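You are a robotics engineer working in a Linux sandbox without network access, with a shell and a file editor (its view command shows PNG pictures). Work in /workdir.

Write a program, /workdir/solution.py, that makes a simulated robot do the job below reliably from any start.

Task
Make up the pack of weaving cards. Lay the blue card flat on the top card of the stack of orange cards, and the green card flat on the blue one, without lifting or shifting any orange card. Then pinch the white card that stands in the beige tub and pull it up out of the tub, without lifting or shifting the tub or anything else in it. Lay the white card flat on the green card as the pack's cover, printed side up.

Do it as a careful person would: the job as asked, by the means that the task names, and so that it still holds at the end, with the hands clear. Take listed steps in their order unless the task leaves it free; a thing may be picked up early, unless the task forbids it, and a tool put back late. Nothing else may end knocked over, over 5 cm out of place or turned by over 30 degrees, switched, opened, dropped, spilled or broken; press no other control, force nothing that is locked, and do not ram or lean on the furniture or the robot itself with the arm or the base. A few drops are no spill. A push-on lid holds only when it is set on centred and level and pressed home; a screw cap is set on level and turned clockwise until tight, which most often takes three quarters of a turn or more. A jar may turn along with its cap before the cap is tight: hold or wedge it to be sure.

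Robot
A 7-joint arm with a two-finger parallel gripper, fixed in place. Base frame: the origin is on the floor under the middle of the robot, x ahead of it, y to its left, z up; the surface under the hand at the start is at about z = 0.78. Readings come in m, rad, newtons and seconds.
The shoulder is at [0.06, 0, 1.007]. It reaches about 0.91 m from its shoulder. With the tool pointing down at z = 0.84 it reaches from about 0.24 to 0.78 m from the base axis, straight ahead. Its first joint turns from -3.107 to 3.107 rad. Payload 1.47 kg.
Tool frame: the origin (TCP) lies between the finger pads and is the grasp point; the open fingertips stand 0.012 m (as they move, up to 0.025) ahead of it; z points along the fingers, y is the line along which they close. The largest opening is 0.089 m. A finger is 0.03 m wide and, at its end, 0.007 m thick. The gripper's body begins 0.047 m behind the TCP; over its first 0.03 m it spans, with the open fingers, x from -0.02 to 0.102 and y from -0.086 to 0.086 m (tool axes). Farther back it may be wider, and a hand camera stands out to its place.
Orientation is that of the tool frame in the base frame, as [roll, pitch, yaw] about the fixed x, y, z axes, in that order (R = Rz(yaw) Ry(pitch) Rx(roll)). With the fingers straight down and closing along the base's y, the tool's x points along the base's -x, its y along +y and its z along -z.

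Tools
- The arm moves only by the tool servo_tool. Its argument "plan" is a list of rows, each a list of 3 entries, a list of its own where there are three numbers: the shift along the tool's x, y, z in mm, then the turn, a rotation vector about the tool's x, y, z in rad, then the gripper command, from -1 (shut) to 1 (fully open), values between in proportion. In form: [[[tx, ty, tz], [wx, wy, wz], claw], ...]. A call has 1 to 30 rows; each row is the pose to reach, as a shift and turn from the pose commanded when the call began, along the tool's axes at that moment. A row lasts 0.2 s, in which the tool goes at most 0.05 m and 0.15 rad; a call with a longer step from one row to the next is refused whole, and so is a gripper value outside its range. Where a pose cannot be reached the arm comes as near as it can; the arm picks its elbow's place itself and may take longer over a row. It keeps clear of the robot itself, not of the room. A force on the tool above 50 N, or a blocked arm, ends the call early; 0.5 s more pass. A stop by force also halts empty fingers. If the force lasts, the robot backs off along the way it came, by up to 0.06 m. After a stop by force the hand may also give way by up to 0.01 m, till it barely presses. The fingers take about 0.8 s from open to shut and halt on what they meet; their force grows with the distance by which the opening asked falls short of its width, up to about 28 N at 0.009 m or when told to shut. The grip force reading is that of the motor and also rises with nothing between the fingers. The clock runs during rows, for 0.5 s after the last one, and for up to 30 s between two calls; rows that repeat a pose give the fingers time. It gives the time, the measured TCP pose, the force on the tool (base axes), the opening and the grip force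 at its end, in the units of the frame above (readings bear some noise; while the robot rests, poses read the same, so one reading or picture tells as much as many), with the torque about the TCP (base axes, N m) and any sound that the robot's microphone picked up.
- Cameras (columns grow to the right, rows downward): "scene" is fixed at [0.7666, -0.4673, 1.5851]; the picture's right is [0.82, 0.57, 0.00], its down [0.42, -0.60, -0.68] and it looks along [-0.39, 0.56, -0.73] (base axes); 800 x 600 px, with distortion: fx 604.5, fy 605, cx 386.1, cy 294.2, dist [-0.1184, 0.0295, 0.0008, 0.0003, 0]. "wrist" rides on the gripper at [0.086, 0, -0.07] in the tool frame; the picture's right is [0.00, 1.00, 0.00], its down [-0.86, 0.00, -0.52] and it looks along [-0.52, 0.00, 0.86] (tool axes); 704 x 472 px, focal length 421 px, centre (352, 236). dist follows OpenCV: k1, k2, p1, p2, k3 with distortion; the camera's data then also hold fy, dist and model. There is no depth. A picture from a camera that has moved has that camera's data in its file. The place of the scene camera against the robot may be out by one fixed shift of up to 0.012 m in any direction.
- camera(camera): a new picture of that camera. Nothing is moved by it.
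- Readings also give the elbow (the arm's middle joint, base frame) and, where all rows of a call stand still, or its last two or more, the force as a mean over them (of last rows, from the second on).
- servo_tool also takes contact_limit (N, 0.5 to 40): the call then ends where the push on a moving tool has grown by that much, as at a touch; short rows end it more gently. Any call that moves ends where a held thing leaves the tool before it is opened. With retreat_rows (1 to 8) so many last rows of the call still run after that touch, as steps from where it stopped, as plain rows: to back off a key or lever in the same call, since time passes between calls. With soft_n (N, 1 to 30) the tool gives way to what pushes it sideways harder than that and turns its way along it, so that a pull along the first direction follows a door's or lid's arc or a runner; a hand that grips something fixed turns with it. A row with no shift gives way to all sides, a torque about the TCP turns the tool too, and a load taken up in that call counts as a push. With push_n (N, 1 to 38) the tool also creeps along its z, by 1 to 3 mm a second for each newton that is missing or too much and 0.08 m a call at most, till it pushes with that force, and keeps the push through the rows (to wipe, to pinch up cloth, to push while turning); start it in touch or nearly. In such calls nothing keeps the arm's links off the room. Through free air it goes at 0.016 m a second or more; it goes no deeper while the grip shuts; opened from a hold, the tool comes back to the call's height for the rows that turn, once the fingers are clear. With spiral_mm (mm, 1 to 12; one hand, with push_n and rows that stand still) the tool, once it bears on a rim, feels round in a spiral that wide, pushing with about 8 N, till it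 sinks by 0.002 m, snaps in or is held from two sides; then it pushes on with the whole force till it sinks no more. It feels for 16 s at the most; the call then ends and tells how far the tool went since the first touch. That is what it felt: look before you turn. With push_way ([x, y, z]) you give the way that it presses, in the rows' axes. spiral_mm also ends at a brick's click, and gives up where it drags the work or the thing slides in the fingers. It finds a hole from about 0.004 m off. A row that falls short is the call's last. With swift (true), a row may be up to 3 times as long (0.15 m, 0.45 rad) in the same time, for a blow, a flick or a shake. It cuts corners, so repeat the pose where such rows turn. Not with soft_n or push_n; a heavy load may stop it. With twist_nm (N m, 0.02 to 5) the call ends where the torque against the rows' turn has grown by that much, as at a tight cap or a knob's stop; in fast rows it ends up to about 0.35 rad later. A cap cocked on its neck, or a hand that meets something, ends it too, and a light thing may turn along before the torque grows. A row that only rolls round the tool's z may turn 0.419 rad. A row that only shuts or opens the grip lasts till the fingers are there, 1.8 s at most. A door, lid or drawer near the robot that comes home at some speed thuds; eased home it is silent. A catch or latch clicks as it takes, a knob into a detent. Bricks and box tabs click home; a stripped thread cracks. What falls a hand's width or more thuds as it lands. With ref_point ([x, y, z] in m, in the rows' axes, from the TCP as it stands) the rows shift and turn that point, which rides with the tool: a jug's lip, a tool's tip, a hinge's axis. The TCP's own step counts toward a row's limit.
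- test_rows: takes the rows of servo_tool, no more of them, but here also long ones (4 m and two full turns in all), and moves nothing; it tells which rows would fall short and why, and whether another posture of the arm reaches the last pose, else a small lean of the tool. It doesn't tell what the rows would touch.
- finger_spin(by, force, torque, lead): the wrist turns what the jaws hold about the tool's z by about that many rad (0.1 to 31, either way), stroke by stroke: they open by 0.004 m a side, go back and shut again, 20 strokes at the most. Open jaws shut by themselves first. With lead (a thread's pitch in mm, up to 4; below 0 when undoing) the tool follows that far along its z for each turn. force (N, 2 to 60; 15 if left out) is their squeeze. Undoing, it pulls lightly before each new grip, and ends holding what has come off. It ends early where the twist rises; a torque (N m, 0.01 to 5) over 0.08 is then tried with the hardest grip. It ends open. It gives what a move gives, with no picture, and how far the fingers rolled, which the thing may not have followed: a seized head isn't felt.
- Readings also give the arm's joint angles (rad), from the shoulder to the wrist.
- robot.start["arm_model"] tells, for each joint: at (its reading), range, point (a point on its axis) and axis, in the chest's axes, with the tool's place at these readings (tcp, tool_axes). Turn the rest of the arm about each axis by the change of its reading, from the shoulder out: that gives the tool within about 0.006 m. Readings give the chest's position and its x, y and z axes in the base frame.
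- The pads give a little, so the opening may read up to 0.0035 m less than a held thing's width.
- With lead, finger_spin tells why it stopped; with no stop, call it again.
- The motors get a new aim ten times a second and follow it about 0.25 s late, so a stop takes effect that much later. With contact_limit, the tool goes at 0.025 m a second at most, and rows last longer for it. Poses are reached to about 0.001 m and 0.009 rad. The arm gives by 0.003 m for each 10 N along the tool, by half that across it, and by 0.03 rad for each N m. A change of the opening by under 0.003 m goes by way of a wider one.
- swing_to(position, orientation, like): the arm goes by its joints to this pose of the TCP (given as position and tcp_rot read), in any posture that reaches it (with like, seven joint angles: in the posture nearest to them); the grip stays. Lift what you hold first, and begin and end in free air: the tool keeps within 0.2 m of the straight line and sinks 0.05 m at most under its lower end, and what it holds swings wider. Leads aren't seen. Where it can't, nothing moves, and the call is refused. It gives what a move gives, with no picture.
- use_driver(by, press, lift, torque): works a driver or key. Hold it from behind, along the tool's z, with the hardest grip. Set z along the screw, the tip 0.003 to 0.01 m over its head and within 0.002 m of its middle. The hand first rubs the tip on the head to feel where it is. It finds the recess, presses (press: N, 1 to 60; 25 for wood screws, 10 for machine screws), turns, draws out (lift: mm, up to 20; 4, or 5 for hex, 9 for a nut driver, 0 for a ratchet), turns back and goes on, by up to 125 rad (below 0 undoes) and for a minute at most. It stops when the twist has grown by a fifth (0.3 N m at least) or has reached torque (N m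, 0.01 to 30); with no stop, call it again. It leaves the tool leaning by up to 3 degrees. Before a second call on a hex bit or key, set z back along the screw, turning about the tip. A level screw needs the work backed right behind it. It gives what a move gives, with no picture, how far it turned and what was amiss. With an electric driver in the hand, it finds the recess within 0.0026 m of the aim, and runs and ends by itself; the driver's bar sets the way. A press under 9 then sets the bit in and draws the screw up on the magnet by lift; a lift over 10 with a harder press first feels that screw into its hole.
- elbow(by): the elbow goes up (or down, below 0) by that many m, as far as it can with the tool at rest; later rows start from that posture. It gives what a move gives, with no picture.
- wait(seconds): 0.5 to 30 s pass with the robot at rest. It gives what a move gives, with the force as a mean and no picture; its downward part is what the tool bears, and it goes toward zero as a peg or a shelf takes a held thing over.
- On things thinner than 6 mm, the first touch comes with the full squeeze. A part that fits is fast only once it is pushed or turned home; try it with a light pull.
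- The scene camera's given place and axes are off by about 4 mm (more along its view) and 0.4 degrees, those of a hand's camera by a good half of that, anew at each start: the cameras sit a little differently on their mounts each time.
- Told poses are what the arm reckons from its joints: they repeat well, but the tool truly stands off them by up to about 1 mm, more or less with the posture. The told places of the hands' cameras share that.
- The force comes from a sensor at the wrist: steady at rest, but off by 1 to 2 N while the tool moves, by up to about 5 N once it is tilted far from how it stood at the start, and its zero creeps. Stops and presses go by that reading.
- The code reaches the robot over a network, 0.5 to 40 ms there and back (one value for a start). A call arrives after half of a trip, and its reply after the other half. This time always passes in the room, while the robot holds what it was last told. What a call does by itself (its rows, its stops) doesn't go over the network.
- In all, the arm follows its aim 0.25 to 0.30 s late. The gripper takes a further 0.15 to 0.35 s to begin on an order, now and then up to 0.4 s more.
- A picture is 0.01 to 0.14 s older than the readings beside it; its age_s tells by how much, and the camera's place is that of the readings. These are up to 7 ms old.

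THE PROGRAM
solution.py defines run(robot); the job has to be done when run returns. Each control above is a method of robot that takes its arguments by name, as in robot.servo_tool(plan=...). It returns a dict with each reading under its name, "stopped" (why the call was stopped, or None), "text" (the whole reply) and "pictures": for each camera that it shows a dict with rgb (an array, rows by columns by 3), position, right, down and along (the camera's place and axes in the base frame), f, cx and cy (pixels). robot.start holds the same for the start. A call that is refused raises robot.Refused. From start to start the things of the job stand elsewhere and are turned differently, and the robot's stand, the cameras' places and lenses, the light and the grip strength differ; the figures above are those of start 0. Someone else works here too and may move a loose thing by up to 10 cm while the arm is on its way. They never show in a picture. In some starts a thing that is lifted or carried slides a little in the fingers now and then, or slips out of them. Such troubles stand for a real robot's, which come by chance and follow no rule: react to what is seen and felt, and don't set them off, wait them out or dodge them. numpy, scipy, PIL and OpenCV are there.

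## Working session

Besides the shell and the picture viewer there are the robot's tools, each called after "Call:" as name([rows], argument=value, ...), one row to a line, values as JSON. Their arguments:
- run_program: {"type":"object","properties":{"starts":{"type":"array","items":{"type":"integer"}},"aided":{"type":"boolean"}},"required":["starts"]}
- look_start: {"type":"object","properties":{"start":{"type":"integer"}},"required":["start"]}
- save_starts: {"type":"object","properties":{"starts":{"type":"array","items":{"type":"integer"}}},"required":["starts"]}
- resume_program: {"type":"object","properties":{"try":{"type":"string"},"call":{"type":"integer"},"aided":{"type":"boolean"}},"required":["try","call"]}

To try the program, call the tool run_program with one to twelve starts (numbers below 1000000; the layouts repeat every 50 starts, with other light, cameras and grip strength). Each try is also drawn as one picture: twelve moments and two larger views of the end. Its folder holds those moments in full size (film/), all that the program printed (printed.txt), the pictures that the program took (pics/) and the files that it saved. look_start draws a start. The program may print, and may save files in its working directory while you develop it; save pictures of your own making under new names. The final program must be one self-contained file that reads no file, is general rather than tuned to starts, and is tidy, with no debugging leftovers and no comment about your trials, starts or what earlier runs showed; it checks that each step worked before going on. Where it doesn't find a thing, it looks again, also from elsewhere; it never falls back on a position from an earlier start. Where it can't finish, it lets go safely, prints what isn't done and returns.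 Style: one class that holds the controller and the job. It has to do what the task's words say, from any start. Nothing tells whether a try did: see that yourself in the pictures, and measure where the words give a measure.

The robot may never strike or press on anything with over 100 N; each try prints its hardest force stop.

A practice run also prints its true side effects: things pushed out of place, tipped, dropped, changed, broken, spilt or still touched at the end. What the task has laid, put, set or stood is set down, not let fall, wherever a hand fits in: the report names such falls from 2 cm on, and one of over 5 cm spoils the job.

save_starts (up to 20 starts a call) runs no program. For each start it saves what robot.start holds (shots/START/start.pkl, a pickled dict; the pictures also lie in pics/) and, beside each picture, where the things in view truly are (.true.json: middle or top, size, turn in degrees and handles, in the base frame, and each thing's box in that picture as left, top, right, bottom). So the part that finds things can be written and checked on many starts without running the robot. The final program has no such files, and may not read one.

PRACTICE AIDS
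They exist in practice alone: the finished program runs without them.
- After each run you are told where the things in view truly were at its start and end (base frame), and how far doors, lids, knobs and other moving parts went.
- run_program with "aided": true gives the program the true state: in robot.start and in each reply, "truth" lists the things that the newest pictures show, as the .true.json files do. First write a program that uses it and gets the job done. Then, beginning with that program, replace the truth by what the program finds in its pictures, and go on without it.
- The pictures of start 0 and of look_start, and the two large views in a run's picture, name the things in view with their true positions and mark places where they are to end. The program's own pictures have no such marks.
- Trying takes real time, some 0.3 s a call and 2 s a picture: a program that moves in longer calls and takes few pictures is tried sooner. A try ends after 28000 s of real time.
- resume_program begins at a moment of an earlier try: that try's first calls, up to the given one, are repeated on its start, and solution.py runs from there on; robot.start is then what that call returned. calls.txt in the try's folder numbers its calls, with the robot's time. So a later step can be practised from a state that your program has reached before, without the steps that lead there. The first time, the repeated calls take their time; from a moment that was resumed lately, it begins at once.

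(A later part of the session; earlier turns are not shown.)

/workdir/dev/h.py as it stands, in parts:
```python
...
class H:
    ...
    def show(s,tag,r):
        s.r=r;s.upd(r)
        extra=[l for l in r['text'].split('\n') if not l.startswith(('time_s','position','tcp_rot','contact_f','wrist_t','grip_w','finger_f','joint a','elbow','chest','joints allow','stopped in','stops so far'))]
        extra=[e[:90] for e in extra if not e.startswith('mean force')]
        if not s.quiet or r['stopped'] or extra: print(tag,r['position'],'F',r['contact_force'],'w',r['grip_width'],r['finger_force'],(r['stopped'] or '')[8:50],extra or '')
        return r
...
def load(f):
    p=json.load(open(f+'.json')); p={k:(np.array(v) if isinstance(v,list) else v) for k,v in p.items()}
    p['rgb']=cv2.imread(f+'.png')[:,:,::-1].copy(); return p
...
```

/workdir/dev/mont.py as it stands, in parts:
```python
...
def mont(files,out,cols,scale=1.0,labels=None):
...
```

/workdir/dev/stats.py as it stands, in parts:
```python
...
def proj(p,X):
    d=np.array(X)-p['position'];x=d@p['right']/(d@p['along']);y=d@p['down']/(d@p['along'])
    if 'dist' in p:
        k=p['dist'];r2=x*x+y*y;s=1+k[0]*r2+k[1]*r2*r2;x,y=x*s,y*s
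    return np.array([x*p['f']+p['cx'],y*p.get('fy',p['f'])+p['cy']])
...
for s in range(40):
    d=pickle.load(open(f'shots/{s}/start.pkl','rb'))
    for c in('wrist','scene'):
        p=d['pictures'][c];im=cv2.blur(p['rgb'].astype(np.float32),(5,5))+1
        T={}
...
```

View /workdir/dev/a.png

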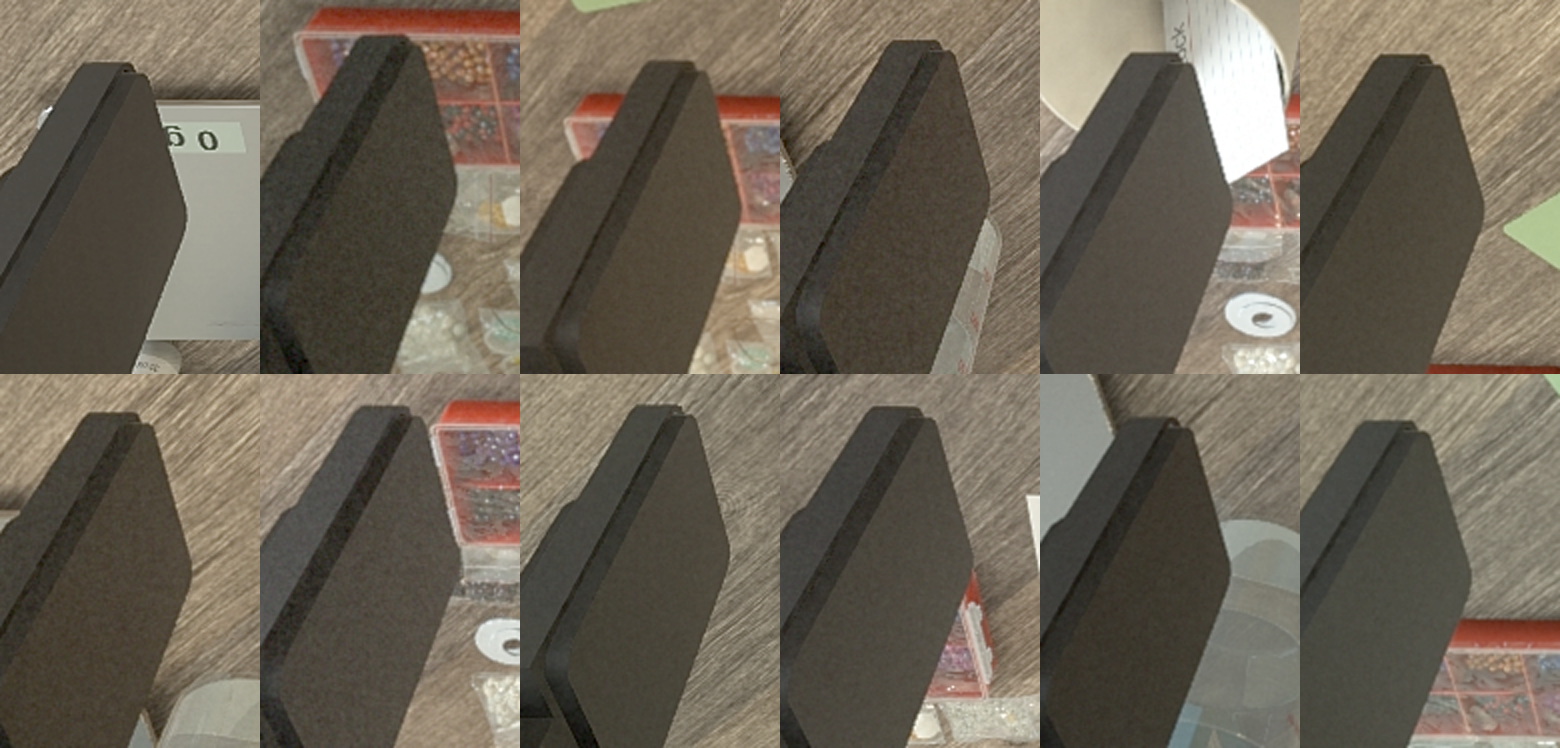

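```bash
cd /workdir; cat > dev/vis.py <<'E'
import cv2
import numpy as np
from scipy import ndimage
from scipy.optimize import least_squares
from scipy.spatial.transform import Rotation

# The things of the job (m).
CARD = (0.058, 0.061)
CARD_THICKNESS = 0.0008
COVER = (0.127, 0.076)
COVER_RULE = 0.0255          # the red rule, from the cover's middle line
TUB_RADIUS = 0.0605
TUB_HEIGHT = 0.095

# The gripper (m).
FULL_OPENING = 0.0887
FINGER_HALF_WIDTH = 0.016


# ---------------------------------------------------------------- geometry

def pose(position=(0, 0, 0), heading=0.0, pitch=0.0, roll=0.0):
    """A 4 x 4 pose; a positive pitch dips its x axis."""
    result = np.eye(4)
    result[:3, :3] = Rotation.from_euler("ZYX", [heading, pitch, roll]).as_matrix()
    result[:3, 3] = position
    return result


def apply(frame, points):
    return np.asarray(points, float) @ frame[:3, :3].T + frame[:3, 3]


def shifted(frame, by):
    return pose(by) @ frame


def heading_of(frame):
    return np.arctan2(-frame[0, 1], frame[1, 1])


def tilt_of(frame):
    return np.arccos(np.clip(frame[2, 2], -1, 1))


def wrap(angle, period=2 * np.pi):
    return (angle + period / 2) % period - period / 2


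def unit(heading):
    return np.array([np.cos(heading), np.sin(heading), 0.0])


def tip_ahead(opening):
    """How far the linkage holds the fingertips ahead of the TCP."""
    return np.sqrt(0.055 ** 2 - (opening / 2 - 0.009) ** 2) - 0.030


def segment(start, end, outward, count):
    """Samples of a straight edge: rows of point, direction and outward side."""
    start, end = np.array(start, float), np.array(end, float)
    along = (end - start) / np.linalg.norm(end - start)
    return np.array([[point, along, outward] for point in np.linspace(start, end, count)])


def rectangle(size, corner, count=14):
    a, b = size[0] / 2, size[1] / 2
    return np.concatenate(
        [segment((s * a, corner - b, 0), (s * a, b - corner, 0), (s, 0, 0), count) for s in (1, -1)]
        + [segment((corner - a, s * b, 0), (a - corner, s * b, 0), (0, s, 0), count) for s in (1, -1)])


def circle(radius, count=60):
    return np.array([[radius * unit(a), unit(a + np.pi / 2), unit(a)]
                     for a in np.linspace(0, 2 * np.pi, count, endpoint=False)])


def finger_outline(opening, X=0.016, T=0.0075, P=0.015, S=0.0015):
    half, tip = opening / 2, tip_ahead(opening)
    return np.concatenate([edge for s in (1, -1) for edge in (
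        segment((X, s * (half + 0.003), tip), (X, s * (half + 0.006), tip), (0, 0, 1), 6),
        segment((X, s * (half + T), tip - 0.002), (X, s * (half + T), tip - 0.014), (0, s, 0), 8),
        segment((0.012, s * half, tip - S), (-0.012, s * half, tip - S), (0, 0, 1), 8),
        segment((-P, s * half, tip - 0.005), (-P, s * half, tip - 0.02), (-1, 0, 0), 8))])


# ------------------------------------------------------------------ vision

def project(picture, points):
    """Pixels of points; those behind the camera or far aside come out off the picture."""
    ray = np.asarray(points, float) - picture["position"]
    depth = np.maximum(ray @ picture["along"], 1e-3)
    x = np.clip(ray @ picture["right"] / depth, -2, 2)
    y = np.clip(ray @ picture["down"] / depth, -2, 2)
    if "dist" in picture:
        k1, k2, p1, p2, k3 = picture["dist"]
        r2 = x * x + y * y
        near = np.minimum(r2, 1.0)
        gain = 1 + near * (k1 + near * (k2 + near * k3))
        x, y = (x * gain + 2 * p1 * x * y + p2 * (r2 + 2 * x * x),
                y * gain + 2 * p2 * x * y + p1 * (r2 + 2 * y * y))
    return np.stack([picture["cx"] + picture["f"] * x,
                     picture["cy"] + picture.get("fy", picture["f"]) * y], -1)


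def onto_plane(picture, pixels, height):
    matrix = np.array([[picture["f"], 0, picture["cx"]],
                       [0, picture.get("fy", picture["f"]), picture["cy"]], [0, 0, 1]])
    flat = cv2.undistortPoints(np.float64(pixels).reshape(-1, 1, 2), matrix, picture.get("dist"))[:, 0]
    rays = flat @ np.array([picture["right"], picture["down"]]) + picture["along"]
    return picture["position"] + rays * ((height - picture["position"][2]) / np.minimum(rays[:, 2:], -1e-3))


def sample(image, pixels):
    """The image's values at pixels of any array shape; 0 off the picture."""
    grid = np.float32(pixels).reshape(-1, pixels.shape[-2], 2)
    values = cv2.remap(image, grid, None, cv2.INTER_LINEAR)
    return values.reshape(pixels.shape[:-1] + image.shape[2:])


def prepared(picture, tool=None, opening=0.0):
    """Adds float colours, their tints and a mask of what the fingers leave free."""
    colour = np.float32(picture["rgb"])
    smooth = cv2.GaussianBlur(colour, (0, 0), 1.2) + 4
    free = np.zeros(colour.shape[:2], np.float32)
    free[2:-2, 2:-2] = 1
    if tool is not None:
        half, tip = opening / 2, tip_ahead(opening)
        for s in (1, -1):
            corners = [(x, s * (half + y), tip + z) for x in (-0.018, 0.018)
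                       for y, z in ((-0.001, 0.001), (0.009, 0.001), (-0.001, -0.055), (0.027, -0.055))]
            cv2.fillConvexPoly(free, cv2.convexHull(np.int32(project(picture, apply(tool, corners)))), 0)
    return dict(picture, colour=colour, free=free, light=smooth[..., 1],
                red=np.log(smooth[..., 0] / smooth[..., 1]), blue=np.log(smooth[..., 2] / smooth[..., 1]))


def colour_mask(picture, name):
    red, blue = picture["red"], picture["blue"]
    if name == "blue":
        mask = (blue - red > 0.06) & (red < -0.04)
    elif name == "green":
        mask = (red < -0.03) & (red + blue < -0.36)
    elif name == "orange":
        mask = (red - blue > 0.78) & (blue < -0.48) & (red < 0.7)
    else:
        seen = (picture["free"] > 0) & (picture["light"] > 50)
        mask = red < max(np.median(red[seen]) - 0.07, 0.06)
        mask &= (red > -0.12) & (blue > -0.42) & (blue < 0.1)
    return np.uint8(mask & (picture["light"] > 40) & (picture["free"] > 0))


def edge_search(picture, frame, outline, reach):
    """Looks across each sample of an outline for the step in colour.

    Returns the pixels found, the edge's normals there, the steps' heights
    and which samples could be seen at all.
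    """
    points, along, outward = outline[:, 0], outline[:, 1], outline[:, 2]
    pixels = project(picture, apply(frame, points))
    tangent = project(picture, apply(frame, points + 1e-4 * along)) - pixels
    tangent /= np.linalg.norm(tangent, axis=1, keepdims=True) + 1e-9
    normal = tangent[:, ::-1] * [1, -1]
    normal *= np.sign(np.sum(normal * (project(picture, apply(frame, points + 1e-4 * outward)) - pixels), 1))[:, None]
    offsets = np.arange(-reach - 3, reach + 3.1, 0.5)
    across = pixels[:, None] + offsets[:, None] * normal[:, None]
    profile = np.mean([sample(picture["colour"], across + k * tangent[:, None]) for k in range(-3, 4)], 0)
    step = np.linalg.norm(ndimage.gaussian_filter1d(profile, 2.0 + reach / 6, axis=1, order=1), axis=2)
    step *= 2.5 * (2.0 + reach / 6)
    peak = 6 + np.argmax((step * (1 - 0.4 * (offsets / reach) ** 2))[:, 6:-6], 1)
    low, top, high = (step[np.arange(len(peak)), peak + k] for k in (-1, 0, 1))
    fine = np.clip((high - low) / np.maximum(2 * (2 * top - low - high), 1e-6), -1, 1)
    found = pixels + (offsets[peak] + 0.5 * fine)[:, None] * normal
    seen = sample(picture["free"], across).min(1) > 0.5
    return found, normal, np.where(top >= np.maximum(low, high) - 0.3, top, 0), seen


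FLAT = (0.05, 0.05, 0, 0, 0, 1)
LEVEL = (0.05, 0.05, 0.02, 0, 0, 1)
ANY = (0.03, 0.03, 0.03, 0.5, 0.5, 0.5)


def fit_outline(pictures, frame, outline, freedom, reaches=(10, 5, 3, 2)):
    """Moves a frame until its outline lies on the edges in the pictures.

    freedom holds how far it may plausibly shift along, and turn about, its
    own axes. Returns the frame and the share of the visible outline that
    then lies on an edge.
    """
    freedom = np.array(freedom, float)

    def moved(change):
        step = pose(change[:3] * freedom[:3])
        step[:3, :3] = Rotation.from_rotvec(change[3:] * freedom[3:]).as_matrix()
        return frame @ step

    def misfit(change):
        points = apply(moved(change), outline[:, 0])
        return np.concatenate([np.sum((project(picture, points) - found) * normal, 1)[seen & (step > 5)]
                               for picture, (found, normal, step, seen) in zip(pictures, edges)])

    def soft(change):
        error = misfit(change) / scale
        return np.r_[np.sign(error) * np.sqrt(np.log1p(error ** 2)), change]

    change = np.zeros(6)
    for reach in reaches:
        edges = [edge_search(picture, moved(change), outline, reach) for picture in pictures]
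        scale = reach / 4
        change = least_squares(soft, change, diff_step=None, max_nfev=25).x
    visible = sum(seen.sum() for *_, seen in edges)
    return moved(change), np.sum(np.abs(misfit(change)) < 1.0) / max(visible, 0.5 * len(outline))
E
cat > dev/t_fing.py <<'E'
import sys,pickle,time;sys.path.insert(0,'dev')
from vis import *
np.set_printoptions(precision=2,suppress=True,linewidth=200)
def tool(d):
    T=np.eye(4);T[:3,:3]=Rotation.from_euler('xyz',d['tcp_rot']).as_matrix();T[:3,3]=d['position'];return T
D=[pickle.load(open(f'shots/{s}/start.pkl','rb')) for s in range(40)]
P=[prepared(d['pictures']['wrist']) for d in D]
for par in [(0.016,0.0075,0.015,0.0015)]+[tuple(map(float,a.split(','))) for a in sys.argv[1:]]:
    out=[];res=[]
    for d,p in zip(D,P):
        T=tool(d);o=finger_outline(d['grip_width'],*par)
        F,q=fit_outline([p],T,o,(0.005,0.005,0.005,0.004,0.004,0.004),(20,10,5,3,2))
        E=np.linalg.inv(T)@F;out.append(np.r_[E[:3,3]*1000,np.degrees(Rotation.from_matrix(E[:3,:3]).as_rotvec()),q])
        f,n,st,seen=edge_search(p,F,o,3);r=np.sum((f-project(p,apply(F,o[:,0])))*n,1)
        res.append([np.median(x) for x in np.split(r,np.cumsum([6,8,8,8]*2)[:-1])])
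    out=np.array(out);print(par,'\nmean',out.mean(0),'std',out.std(0),'minq',np.sort(out[:,6])[:6]);print(np.median(res,0))
E
time python3 dev/t_fing.py
```

```text
(0.016, 0.0075, 0.015, 0.0015) 
mean [-0.48  0.04 -1.32  0.02 -0.01 -0.02  0.48] std [1.71 1.4  2.24 0.2  0.04 0.19 0.06] minq [0.37 0.38 0.4  0.4  0.42 0.42]
[-0.46 -0.    0.29 -2.19 -0.14  0.01  1.4  -2.01]
real	0m2.414s
user	0m1.932s
sys	0m0.561s
```

```bash
cd /workdir && ls -la . dev runs | head -100 && cat dev/vis.py && cat dev/h.py
```

```text
.:
total 32
drwxr-xr-x  7 agent agent 4096 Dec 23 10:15 .
drwxr-xr-x 22 root  root  4096 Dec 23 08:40 ..
drwxr-xr-x  4 agent agent 4096 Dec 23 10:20 dev
drwxr-xr-x  2 agent agent 4096 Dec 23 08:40 pics
drwxr-xr-x 16 agent agent 4096 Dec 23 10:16 runs
drwxr-xr-x 42 agent agent 4096 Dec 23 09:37 shots
-rw-r--r--  1 agent agent 1469 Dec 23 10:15 solution.py
drwxr-xr-x  3 agent agent 4096 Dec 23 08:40 start0

dev:
total 14444
drwxr-xr-x 4 agent agent    4096 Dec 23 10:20 .
drwxr-xr-x 7 agent agent    4096 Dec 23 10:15 ..
drwxr-xr-x 2 agent agent    4096 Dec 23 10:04 __pycache__
-rw-r--r-- 1 agent agent 1684895 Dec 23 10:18 a.png
drwxr-xr-x 2 agent agent    4096 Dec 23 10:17 data
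-rw-r--r-- 1 agent agent    3070 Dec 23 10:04 h.py
-rw-r--r-- 1 agent agent    1730 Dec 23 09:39 kin.py
-rw-r--r-- 1 agent agent 3131053 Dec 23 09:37 m0.png
-rw-r--r-- 1 agent agent 3092741 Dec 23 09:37 m1.png
-rw-r--r-- 1 agent agent 3045118 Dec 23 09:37 m2.png
-rw-r--r-- 1 agent agent     755 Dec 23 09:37 mont.py
-rw-r--r-- 1 agent agent    1877 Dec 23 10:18 stats.py
-rw-r--r-- 1 agent agent    1060 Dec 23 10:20 t_fing.py
-rw-r--r-- 1 agent agent     720 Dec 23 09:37 table.py
-rw-r--r-- 1 agent agent    8900 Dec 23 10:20 vis.py
-rw-r--r-- 1 agent agent 3764559 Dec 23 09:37 w0.png

runs:
total 64
drwxr-xr-x 16 agent agent 4096 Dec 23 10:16 .
drwxr-xr-x  7 agent agent 4096 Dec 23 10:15 ..
drwxr-xr-x  4 agent agent 4096 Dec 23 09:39 003_start0
drwxr-xr-x  4 agent agent 4096 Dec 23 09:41 004_start0
drwxr-xr-x  4 agent agent 4096 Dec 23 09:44 005_start0
drwxr-xr-x  4 agent agent 4096 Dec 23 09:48 006_start0
drwxr-xr-x  4 agent agent 4096 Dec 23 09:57 007_start0
drwxr-xr-x  4 agent agent 4096 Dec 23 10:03 008_start0
drwxr-xr-x  4 agent agent 4096 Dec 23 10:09 009_start0
drwxr-xr-x  4 agent agent 4096 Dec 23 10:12 010_start0
drwxr-xr-x  4 agent agent 4096 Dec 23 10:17 012_start1
drwxr-xr-x  4 agent agent 4096 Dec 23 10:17 012_start13
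drwxr-xr-x  4 agent agent 4096 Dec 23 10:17 012_start2
drwxr-xr-x  4 agent agent 4096 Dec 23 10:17 012_start38
drwxr-xr-x  4 agent agent 4096 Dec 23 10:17 012_start4
drwxr-xr-x  4 agent agent 4096 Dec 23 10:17 012_start6
import cv2
import numpy as np
from scipy import ndimage
from scipy.optimize import least_squares
from scipy.spatial.transform import Rotation

# The things of the job (m).
CARD = (0.058, 0.061)
CARD_THICKNESS = 0.0008
COVER = (0.127, 0.076)
COVER_RULE = 0.0255          # the red rule, from the cover's middle line
TUB_RADIUS = 0.0605
TUB_HEIGHT = 0.095

# The gripper (m).
FULL_OPENING = 0.0887
FINGER_HALF_WIDTH = 0.016


# ---------------------------------------------------------------- geometry

def pose(position=(0, 0, 0), heading=0.0, pitch=0.0, roll=0.0):
    """A 4 x 4 pose; a positive pitch dips its x axis."""
    result = np.eye(4)
    result[:3, :3] = Rotation.from_euler("ZYX", [heading, pitch, roll]).as_matrix()
    result[:3, 3] = position
    return result


def apply(frame, points):
    return np.asarray(points, float) @ frame[:3, :3].T + frame[:3, 3]


def shifted(frame, by):
    return pose(by) @ frame


def heading_of(frame):
    return np.arctan2(-frame[0, 1], frame[1, 1])


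def tilt_of(frame):
    return np.arccos(np.clip(frame[2, 2], -1, 1))


def wrap(angle, period=2 * np.pi):
    return (angle + period / 2) % period - period / 2


def unit(heading):
    return np.array([np.cos(heading), np.sin(heading), 0.0])


def tip_ahead(opening):
    """How far the linkage holds the fingertips ahead of the TCP."""
    return np.sqrt(0.055 ** 2 - (opening / 2 - 0.009) ** 2) - 0.030


def segment(start, end, outward, count):
    """Samples of a straight edge: rows of point, direction and outward side."""
    start, end = np.array(start, float), np.array(end, float)
    along = (end - start) / np.linalg.norm(end - start)
    return np.array([[point, along, outward] for point in np.linspace(start, end, count)])


def rectangle(size, corner, count=14):
    a, b = size[0] / 2, size[1] / 2
    return np.concatenate(
        [segment((s * a, corner - b, 0), (s * a, b - corner, 0), (s, 0, 0), count) for s in (1, -1)]
        + [segment((corner - a, s * b, 0), (a - corner, s * b, 0), (0, s, 0), count) for s in (1, -1)])


def circle(radius, count=60):
    return np.array([[radius * unit(a), unit(a + np.pi / 2), unit(a)]
                     for a in np.linspace(0, 2 * np.pi, count, endpoint=False)])


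def finger_outline(opening, X=0.016, T=0.0075, P=0.015, S=0.0015):
    half, tip = opening / 2, tip_ahead(opening)
    return np.concatenate([edge for s in (1, -1) for edge in (
        segment((X, s * (half + 0.003), tip), (X, s * (half + 0.006), tip), (0, 0, 1), 6),
        segment((X, s * (half + T), tip - 0.002), (X, s * (half + T), tip - 0.014), (0, s, 0), 8),
        segment((0.012, s * half, tip - S), (-0.012, s * half, tip - S), (0, 0, 1), 8),
        segment((-P, s * half, tip - 0.005), (-P, s * half, tip - 0.02), (-1, 0, 0), 8))])


# ------------------------------------------------------------------ vision

def project(picture, points):
    """Pixels of points; those behind the camera or far aside come out off the picture."""
    ray = np.asarray(points, float) - picture["position"]
    depth = np.maximum(ray @ picture["along"], 1e-3)
    x = np.clip(ray @ picture["right"] / depth, -2, 2)
    y = np.clip(ray @ picture["down"] / depth, -2, 2)
    if "dist" in picture:
        k1, k2, p1, p2, k3 = picture["dist"]
        r2 = x * x + y * y
        near = np.minimum(r2, 1.0)
        gain = 1 + near * (k1 + near * (k2 + near * k3))
        x, y = (x * gain + 2 * p1 * x * y + p2 * (r2 + 2 * x * x),
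                y * gain + 2 * p2 * x * y + p1 * (r2 + 2 * y * y))
    return np.stack([picture["cx"] + picture["f"] * x,
                     picture["cy"] + picture.get("fy", picture["f"]) * y], -1)


def onto_plane(picture, pixels, height):
    matrix = np.array([[picture["f"], 0, picture["cx"]],
                       [0, picture.get("fy", picture["f"]), picture["cy"]], [0, 0, 1]])
    flat = cv2.undistortPoints(np.float64(pixels).reshape(-1, 1, 2), matrix, picture.get("dist"))[:, 0]
    rays = flat @ np.array([picture["right"], picture["down"]]) + picture["along"]
    return picture["position"] + rays * ((height - picture["position"][2]) / np.minimum(rays[:, 2:], -1e-3))


def sample(image, pixels):
    """The image's values at pixels of any array shape; 0 off the picture."""
    grid = np.float32(pixels).reshape(-1, pixels.shape[-2], 2)
    values = cv2.remap(image, grid, None, cv2.INTER_LINEAR)
    return values.reshape(pixels.shape[:-1] + image.shape[2:])


def prepared(picture, tool=None, opening=0.0):
    """Adds float colours, their tints and a mask of what the fingers leave free."""
    colour = np.float32(picture["rgb"])
    smooth = cv2.GaussianBlur(colour, (0, 0), 1.2) + 4
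    free = np.zeros(colour.shape[:2], np.float32)
    free[2:-2, 2:-2] = 1
    if tool is not None:
        half, tip = opening / 2, tip_ahead(opening)
        for s in (1, -1):
            corners = [(x, s * (half + y), tip + z) for x in (-0.018, 0.018)
                       for y, z in ((-0.001, 0.001), (0.009, 0.001), (-0.001, -0.055), (0.027, -0.055))]
            cv2.fillConvexPoly(free, cv2.convexHull(np.int32(project(picture, apply(tool, corners)))), 0)
    return dict(picture, colour=colour, free=free, light=smooth[..., 1],
                red=np.log(smooth[..., 0] / smooth[..., 1]), blue=np.log(smooth[..., 2] / smooth[..., 1]))


def colour_mask(picture, name):
    red, blue = picture["red"], picture["blue"]
    if name == "blue":
        mask = (blue - red > 0.06) & (red < -0.04)
    elif name == "green":
        mask = (red < -0.03) & (red + blue < -0.36)
    elif name == "orange":
        mask = (red - blue > 0.78) & (blue < -0.48) & (red < 0.7)
    else:
        seen = (picture["free"] > 0) & (picture["light"] > 50)
        mask = red < max(np.median(red[seen]) - 0.07, 0.06)
        mask &= (red > -0.12) & (blue > -0.42) & (blue < 0.1)
    return np.uint8(mask & (picture["light"] > 40) & (picture["free"] > 0))


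def edge_search(picture, frame, outline, reach):
    """Looks across each sample of an outline for the step in colour.

    Returns the pixels found, the edge's normals there, the steps' heights
    and which samples could be seen at all.
    """
    points, along, outward = outline[:, 0], outline[:, 1], outline[:, 2]
    pixels = project(picture, apply(frame, points))
    tangent = project(picture, apply(frame, points + 1e-4 * along)) - pixels
    tangent /= np.linalg.norm(tangent, axis=1, keepdims=True) + 1e-9
    normal = tangent[:, ::-1] * [1, -1]
    normal *= np.sign(np.sum(normal * (project(picture, apply(frame, points + 1e-4 * outward)) - pixels), 1))[:, None]
    offsets = np.arange(-reach - 3, reach + 3.1, 0.5)
    across = pixels[:, None] + offsets[:, None] * normal[:, None]
    profile = np.mean([sample(picture["colour"], across + k * tangent[:, None]) for k in range(-3, 4)], 0)
    step = np.linalg.norm(ndimage.gaussian_filter1d(profile, 2.0 + reach / 6, axis=1, order=1), axis=2)
    step *= 2.5 * (2.0 + reach / 6)
    peak = 6 + np.argmax((step * (1 - 0.4 * (offsets / reach) ** 2))[:, 6:-6], 1)
    low, top, high = (step[np.arange(len(peak)), peak + k] for k in (-1, 0, 1))
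    fine = np.clip((high - low) / np.maximum(2 * (2 * top - low - high), 1e-6), -1, 1)
    found = pixels + (offsets[peak] + 0.5 * fine)[:, None] * normal
    seen = sample(picture["free"], across).min(1) > 0.5
    return found, normal, np.where(top >= np.maximum(low, high) - 0.3, top, 0), seen


FLAT = (0.05, 0.05, 0, 0, 0, 1)
LEVEL = (0.05, 0.05, 0.02, 0, 0, 1)
ANY = (0.03, 0.03, 0.03, 0.5, 0.5, 0.5)


def fit_outline(pictures, frame, outline, freedom, reaches=(10, 5, 3, 2)):
    """Moves a frame until its outline lies on the edges in the pictures.

    freedom holds how far it may plausibly shift along, and turn about, its
    own axes. Returns the frame and the share of the visible outline that
    then lies on an edge.
    """
    freedom = np.array(freedom, float)

    def moved(change):
        step = pose(change[:3] * freedom[:3])
        step[:3, :3] = Rotation.from_rotvec(change[3:] * freedom[3:]).as_matrix()
        return frame @ step

    def misfit(change):
        points = apply(moved(change), outline[:, 0])
        return np.concatenate([np.sum((project(picture, points) - found) * normal, 1)[seen & (step > 5)]
                               for picture, (found, normal, step, seen) in zip(pictures, edges)])

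    def soft(change):
        error = misfit(change) / scale
        return np.r_[np.sign(error) * np.sqrt(np.log1p(error ** 2)), change]

    change = np.zeros(6)
    for reach in reaches:
        edges = [edge_search(picture, moved(change), outline, reach) for picture in pictures]
        scale = reach / 4
        change = least_squares(soft, change, diff_step=None, max_nfev=25).x
    visible = sum(seen.sum() for *_, seen in edges)
    return moved(change), np.sum(np.abs(misfit(change)) < 1.0) / max(visible, 0.5 * len(outline))
import numpy as np,sys
sys.path.insert(0,'/workdir/dev')
from kin import *
np.set_printoptions(precision=4,suppress=True,linewidth=200)
def down(yaw,lean=0):
    """tool pointing down; heading yaw (camera on the near side), leaning toward the heading"""
    return (Ro.from_euler('z',yaw)*Ro.from_euler('y',-lean)*Ro.from_euler('xyz',[np.pi,0,np.pi])).as_matrix()
class H:
    quiet=False
    def __init__(s,robot):
        s.robot=robot;s.r=robot.start;s.arm=Arm(robot.start) if 'arm_model' in robot.start else None;s.T={};s.upd(robot.start);s.claw=1
        s.p,s.R=s.pose()
    def upd(s,r):
        for t in r.get('truth') or []: s.T[t['name']]=t
    def pose(s):
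        return np.array(s.r['position']),Ro.from_euler('xyz',s.r['tcp_rot']).as_matrix()
    def show(s,tag,r):
        s.r=r;s.upd(r)
        extra=[l for l in r['text'].split('\n') if not l.startswith(('time_s','position','tcp_rot','contact_f','wrist_t','grip_w','finger_f','joint a','elbow','chest','joints allow','stopped in','stops so far'))]
        extra=[e[:90] for e in extra if not e.startswith('mean force')]
        if not s.quiet or r['stopped'] or extra: print(tag,r['position'],'F',r['contact_force'],'w',r['grip_width'],r['finger_force'],(r['stopped'] or '')[8:50],extra or '')
        return r
    def move(s,p,R=None,claw=None,step=0.04,hold=0,**k):
        if R is None:R=s.R
        if claw is not None:s.claw=claw
        p=np.array(p,float)
        d=s.R.T@(p-s.p);w=Ro.from_matrix(s.R.T@R).as_rotvec()
        n=int(min(30-hold,max(1,np.ceil(np.linalg.norm(d)/step),np.ceil(np.linalg.norm(w)/0.14))))
        plan=[[list(d*1000*i/n),list(w*i/n),s.claw] for i in range(1,n+1)]
        r=s.robot.servo_tool(plan=plan+[plan[-1]]*hold,**k);s.show('mv',r)
        if r['stopped'] or 'out of reach' in r['text']: s.p,s.R=s.pose()
        else: s.p,s.R=p,R
        return r
    def grip(s,claw,n=3,**k):
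        s.claw=claw;z=[0,0,0]
        return s.show('grip %.2f'%claw,s.robot.servo_tool(plan=[[z,z,claw]]*n,**k))
    def swing(s,p,R):
        p=np.array(p,float);q=s.arm.best(p,R)
        r=s.robot.swing_to(position=list(p),orientation=list(Ro.from_matrix(R).as_euler('xyz')),like=list(q));s.show('sw',r);s.p,s.R=p,R
    def cam(s,c='wrist',names=()):
        r=s.robot.camera(camera=c);s.upd(r)
        for t in r.get('truth') or []:
            if any(n in t['name'] for n in names): print('   ',t['name'][:8],t['centre'],t.get('yaw'),t.get('tilt'),t.get('foot_top_z'))
        return r

def fwd(yaw,lean=0):
    """leaning toward the heading, camera on the far side"""
    return down(yaw,lean)@np.diag([-1.,-1,1])
def ahead(w):
    return 0.012+np.sqrt(0.055**2-(0.035465-(0.0889-w)/2)**2)-0.04204
def claw(w): return w/0.0887*2-1
import json,cv2
def load(f):
    p=json.load(open(f+'.json')); p={k:(np.array(v) if isinstance(v,list) else v) for k,v in p.items()}
    p['rgb']=cv2.imread(f+'.png')[:,:,::-1].copy(); return p
def onplane(p,u,v,z):
    d=p['along']+p['right']*(u-p['cx'])/p['f']+p['down']*(v-p['cy'])/p['f']
    return p['position']+d*(z-p['position'][2])/d[2]
```

```bash
cd /workdir && cat dev/t_fing.py && cat dev/kin.py && cat dev/mont.py && cat solution.py && nproc && free -g
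```

```text
import sys,pickle,time;sys.path.insert(0,'dev')
from vis import *
np.set_printoptions(precision=2,suppress=True,linewidth=200)
def tool(d):
    T=np.eye(4);T[:3,:3]=Rotation.from_euler('xyz',d['tcp_rot']).as_matrix();T[:3,3]=d['position'];return T
D=[pickle.load(open(f'shots/{s}/start.pkl','rb')) for s in range(40)]
P=[prepared(d['pictures']['wrist']) for d in D]
for par in [(0.016,0.0075,0.015,0.0015)]+[tuple(map(float,a.split(','))) for a in sys.argv[1:]]:
    out=[];res=[]
    for d,p in zip(D,P):
        T=tool(d);o=finger_outline(d['grip_width'],*par)
        F,q=fit_outline([p],T,o,(0.005,0.005,0.005,0.004,0.004,0.004),(20,10,5,3,2))
        E=np.linalg.inv(T)@F;out.append(np.r_[E[:3,3]*1000,np.degrees(Rotation.from_matrix(E[:3,:3]).as_rotvec()),q])
        f,n,st,seen=edge_search(p,F,o,3);r=np.sum((f-project(p,apply(F,o[:,0])))*n,1)
        res.append([np.median(x) for x in np.split(r,np.cumsum([6,8,8,8]*2)[:-1])])
    out=np.array(out);print(par,'\nmean',out.mean(0),'std',out.std(0),'minq',np.sort(out[:,6])[:6]);print(np.median(res,0))
import numpy as np
from scipy.spatial.transform import Rotation as Ro
class Arm:
    def __init__(s,start):
        m=start['arm_model']
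        C=np.array(start['chest axes']).T; c=np.array(start['chest position'])
        s.at=np.array(m['at']); s.lim=np.array(m['range'])
        s.pt=np.array(m['point'])@C.T+c; s.ax=np.array(m['axis'])@C.T; s.ax/=np.linalg.norm(s.ax,axis=1)[:,None]
        s.p0=C@np.array(m['tcp'])+c; s.R0=C@np.array(m['tool_axes']).T
    def fk(s,q):
        R=np.eye(3);t=np.zeros(3);P=np.zeros((7,3));A=np.zeros((7,3))
        Rs=Ro.from_rotvec(s.ax*(q-s.at)[:,None]).as_matrix()
        for i in range(7):
            P[i]=R@s.pt[i]+t;A[i]=R@s.ax[i]
            t=t+R@(s.pt[i]-Rs[i]@s.pt[i]);R=R@Rs[i]
        return R@s.p0+t,R@s.R0,P,A
    def ik(s,p,R,q,rest=None,it=60):
        q=np.array(q,float)
        for k in range(it):
            pp,RR,P,A=s.fk(q)
            e=np.r_[p-pp,0.3*Ro.from_matrix(R@RR.T).as_rotvec()]
            J=np.vstack([np.cross(A,pp-P).T,0.3*A.T])
            Ji=J.T@np.linalg.inv(J@J.T+1e-4*np.eye(6))
            dq=Ji@e
            if k<it-8:
                g=np.zeros(7);g[2]=-q[2]
                dq+=(np.eye(7)-Ji@J)@g*0.5
            dq*=min(1,0.4/np.abs(dq).max())
            q=np.clip(q+dq,s.lim[:,0]+0.05,s.lim[:,1]-0.05)
            if np.abs(dq).max()<1e-4: break
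        return q,np.linalg.norm(e)
    def best(s,p,R):
        az=np.arctan2(p[1],p[0]-0.06);out=[]
        for q5,q6 in((0,1.2),(1.5,1.2),(-1.5,1.2),(0,-0.5)):
          for q7 in(-2,0,2):
            q,e=s.ik(p,R,[az,0.1,0,1.2,q5,q6,q7])
            if e<1e-3: out.append((abs(q[2])+0.5*abs(q[4])+0.1*abs(q[6])+abs(q[0]-az),q))
        return min(out,key=lambda x:x[0])[1] if out else None
import sys,cv2,numpy as np
def mont(files,out,cols,scale=1.0,labels=None):
    ims=[cv2.imread(f) if isinstance(f,str) else f for f in files]
    ims=[cv2.resize(i,None,fx=scale,fy=scale,interpolation=cv2.INTER_AREA if scale<1 else cv2.INTER_CUBIC) for i in ims]
    h=max(i.shape[0] for i in ims);w=max(i.shape[1] for i in ims)
    rows=(len(ims)+cols-1)//cols
    M=np.zeros((rows*h,cols*w,3),np.uint8)
    for k,i in enumerate(ims):
        r,c=divmod(k,cols);M[r*h:r*h+i.shape[0],c*w:c*w+i.shape[1]]=i
        if labels: cv2.putText(M,str(labels[k]),(c*w+4,r*h+18),0,0.6,(0,255,255),2)
    cv2.imwrite(out,M)
if __name__=='__main__':
    mont(sys.argv[4:],sys.argv[1],int(sys.argv[2]),float(sys.argv[3]),[f.split('/')[-1][:-4] for f in sys.argv[4:]])
import sys,pickle
sys.path.insert(0,'/workdir/dev')
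from h import *
def run(robot):
    h=H(robot); h.quiet=True
    out={}
    def at(cam,R): return np.array(cam)-R@[0.086,0,-0.07]
    def shot(tag):
        r=h.cam(); out[tag]=dict(r['pictures']['wrist'],tcp=h.r['position'],rot=h.r['tcp_rot'],w=h.r['grip_width'],q=h.r['joint angles'])
    L=np.radians(31)
    R=fwd(0,L)
    h.swing(at([0.42,0.42,1.22],R),R);shot('s0')
    h.move(at([0.52,0.22,1.22],R));shot('s1')
    h.move(at([0.42,-0.05,1.22],R));shot('s2')
    t=np.array(h.T['waste tub']['centre'])
    h.move(at([t[0],t[1],1.10],R));shot('tub')
    g=h.T['pasteboard stock card']; c=np.array(g['centre']); y=np.radians(g['yaw']); t=np.radians(g['tilt'])
    C=(Ro.from_euler('z',y)*Ro.from_euler('y',t)).as_matrix()
    G=fwd(0,np.radians(45)); off=np.array([-0.0635+0.022,0,0.0])-G@[0,0,ahead(0.076)]
    p=c+C@off;R=C@G
    h.swing(p+[0,0,0.13],R);h.move(p+[0,0,0.06]+C@[0.01,0,0]);shot('w0')
    h.move(p+[0,0,0.025]);shot('w1');h.move(p+[0,0,0.13])
    s=np.array(h.T['weaving card']['centre']);R=fwd(np.radians(7),np.radians(25))
    h.swing(s+[-0.06,0,0.2],R);h.move(s+[-0.03,0,0.06]);shot('stack');h.move(s+[-0.06,0,0.16])
    for n in('blue','green'):
        c=np.array(h.T[n+' card blank']['centre']);h.move(c+[0,0,0.15],fwd(0),claw(0.016));shot(n)
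    h.move([s[0]-0.5,0.4,0.93],R,1);h.move([s[0]-0.5,0.4,0.85],fwd(0,np.radians(25)));shot('edge')
    pickle.dump((out,h.T),open('data.pkl','wb'))
2
               total        used        free      shared  buff/cache   available
Mem:               3           0           3           0           0           3
Swap:              0           0           0
```

```bash
cd /workdir && python3 - <<'E'
import pickle,sys;sys.path.insert(0,'dev')
from mont import *
V,T=pickle.load(open('dev/data/1.pkl','rb'))
mont([v['rgb'][:,:,::-1] for v in V.values()],'dev/a.png',3,0.85,list(V))
for k,t in T.items(): print(k,t)
E
```

```text
blue card blank {'name': 'blue card blank', 'centre': [0.392, 0.12, 0.78], 'size': [0.058, 0.061, 0.001], 'yaw': -155.0, 'tilt': 0, 'foot_top_z': [0.78, 0.781]}
weaving card {'name': 'weaving card', 'centre': [0.749, 0.271, 0.789], 'size': [0.058, 0.061, 0.001], 'yaw': -83.0, 'tilt': 0, 'foot_top_z': [0.789, 0.79]}
green card blank {'name': 'green card blank', 'centre': [0.299, 0.2, 0.78], 'size': [0.058, 0.061, 0.001], 'yaw': -175.0, 'tilt': 0, 'foot_top_z': [0.78, 0.781]}
pasteboard stock card {'name': 'pasteboard stock card', 'centre': [0.476, 0.259, 0.845], 'size': [0.127, 0.076, 0.001], 'yaw': -167.0, 'tilt': 60, 'foot_top_z': [0.79, 0.9]}
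waste tub {'name': 'waste tub', 'centre': [0.45, 0.253, 0.828], 'size': [0.124, 0.121, 0.095], 'yaw': 103.0, 'tilt': 0, 'foot_top_z': [0.78, 0.875]}
brass bead bangle {'name': 'brass bead bangle', 'centre': [0.45, 0.253, 0.787], 'size': [0.072, 0.072, 0.006], 'yaw': 103.0, 'tilt': 0, 'foot_top_z': [0.784, 0.79]}
threading chart {'name': 'threading chart', 'centre': [0.633, 0.32, 0.78], 'corners': [[0.695, 0.406, 0.78], [0.577, 0.41, 0.78], [0.571, 0.234, 0.78], [0.689, 0.23, 0.78]], 'top_z': 0.78, 'own_corners': [[0.577, 0.41, 0.78], [0.571, 0.234, 0.78], [0.689, 0.23, 0.78], [0.695, 0.406, 0.78]], 'lies_open': 1.0}
bead box lid {'name': 'bead box lid', 'centre': [0.671, 0.123, 0.805], 'handles': [[0.672, 0.197, 0.803]], 'moves': 'turns', 'axis': [1.0, -0.02, 0.0], 'pivot': [0.669, 0.042, 0.805], 'now': -0.0, 'shut_open': [0.0, 170.0]}
red bead box {'name': 'red bead box', 'centre': [0.671, 0.12, 0.792], 'size': [0.152, 0.102, 0.024], 'yaw': -91.0, 'tilt': 0, 'foot_top_z': [0.78, 0.804]}
lace bobbin bag {'name': 'lace bobbin bag', 'centre': [0.679, 0.467, 0.789], 'size': [0.102, 0.145, 0.017], 'yaw': -90.0, 'tilt': 0, 'foot_top_z': [0.78, 0.797]}
```

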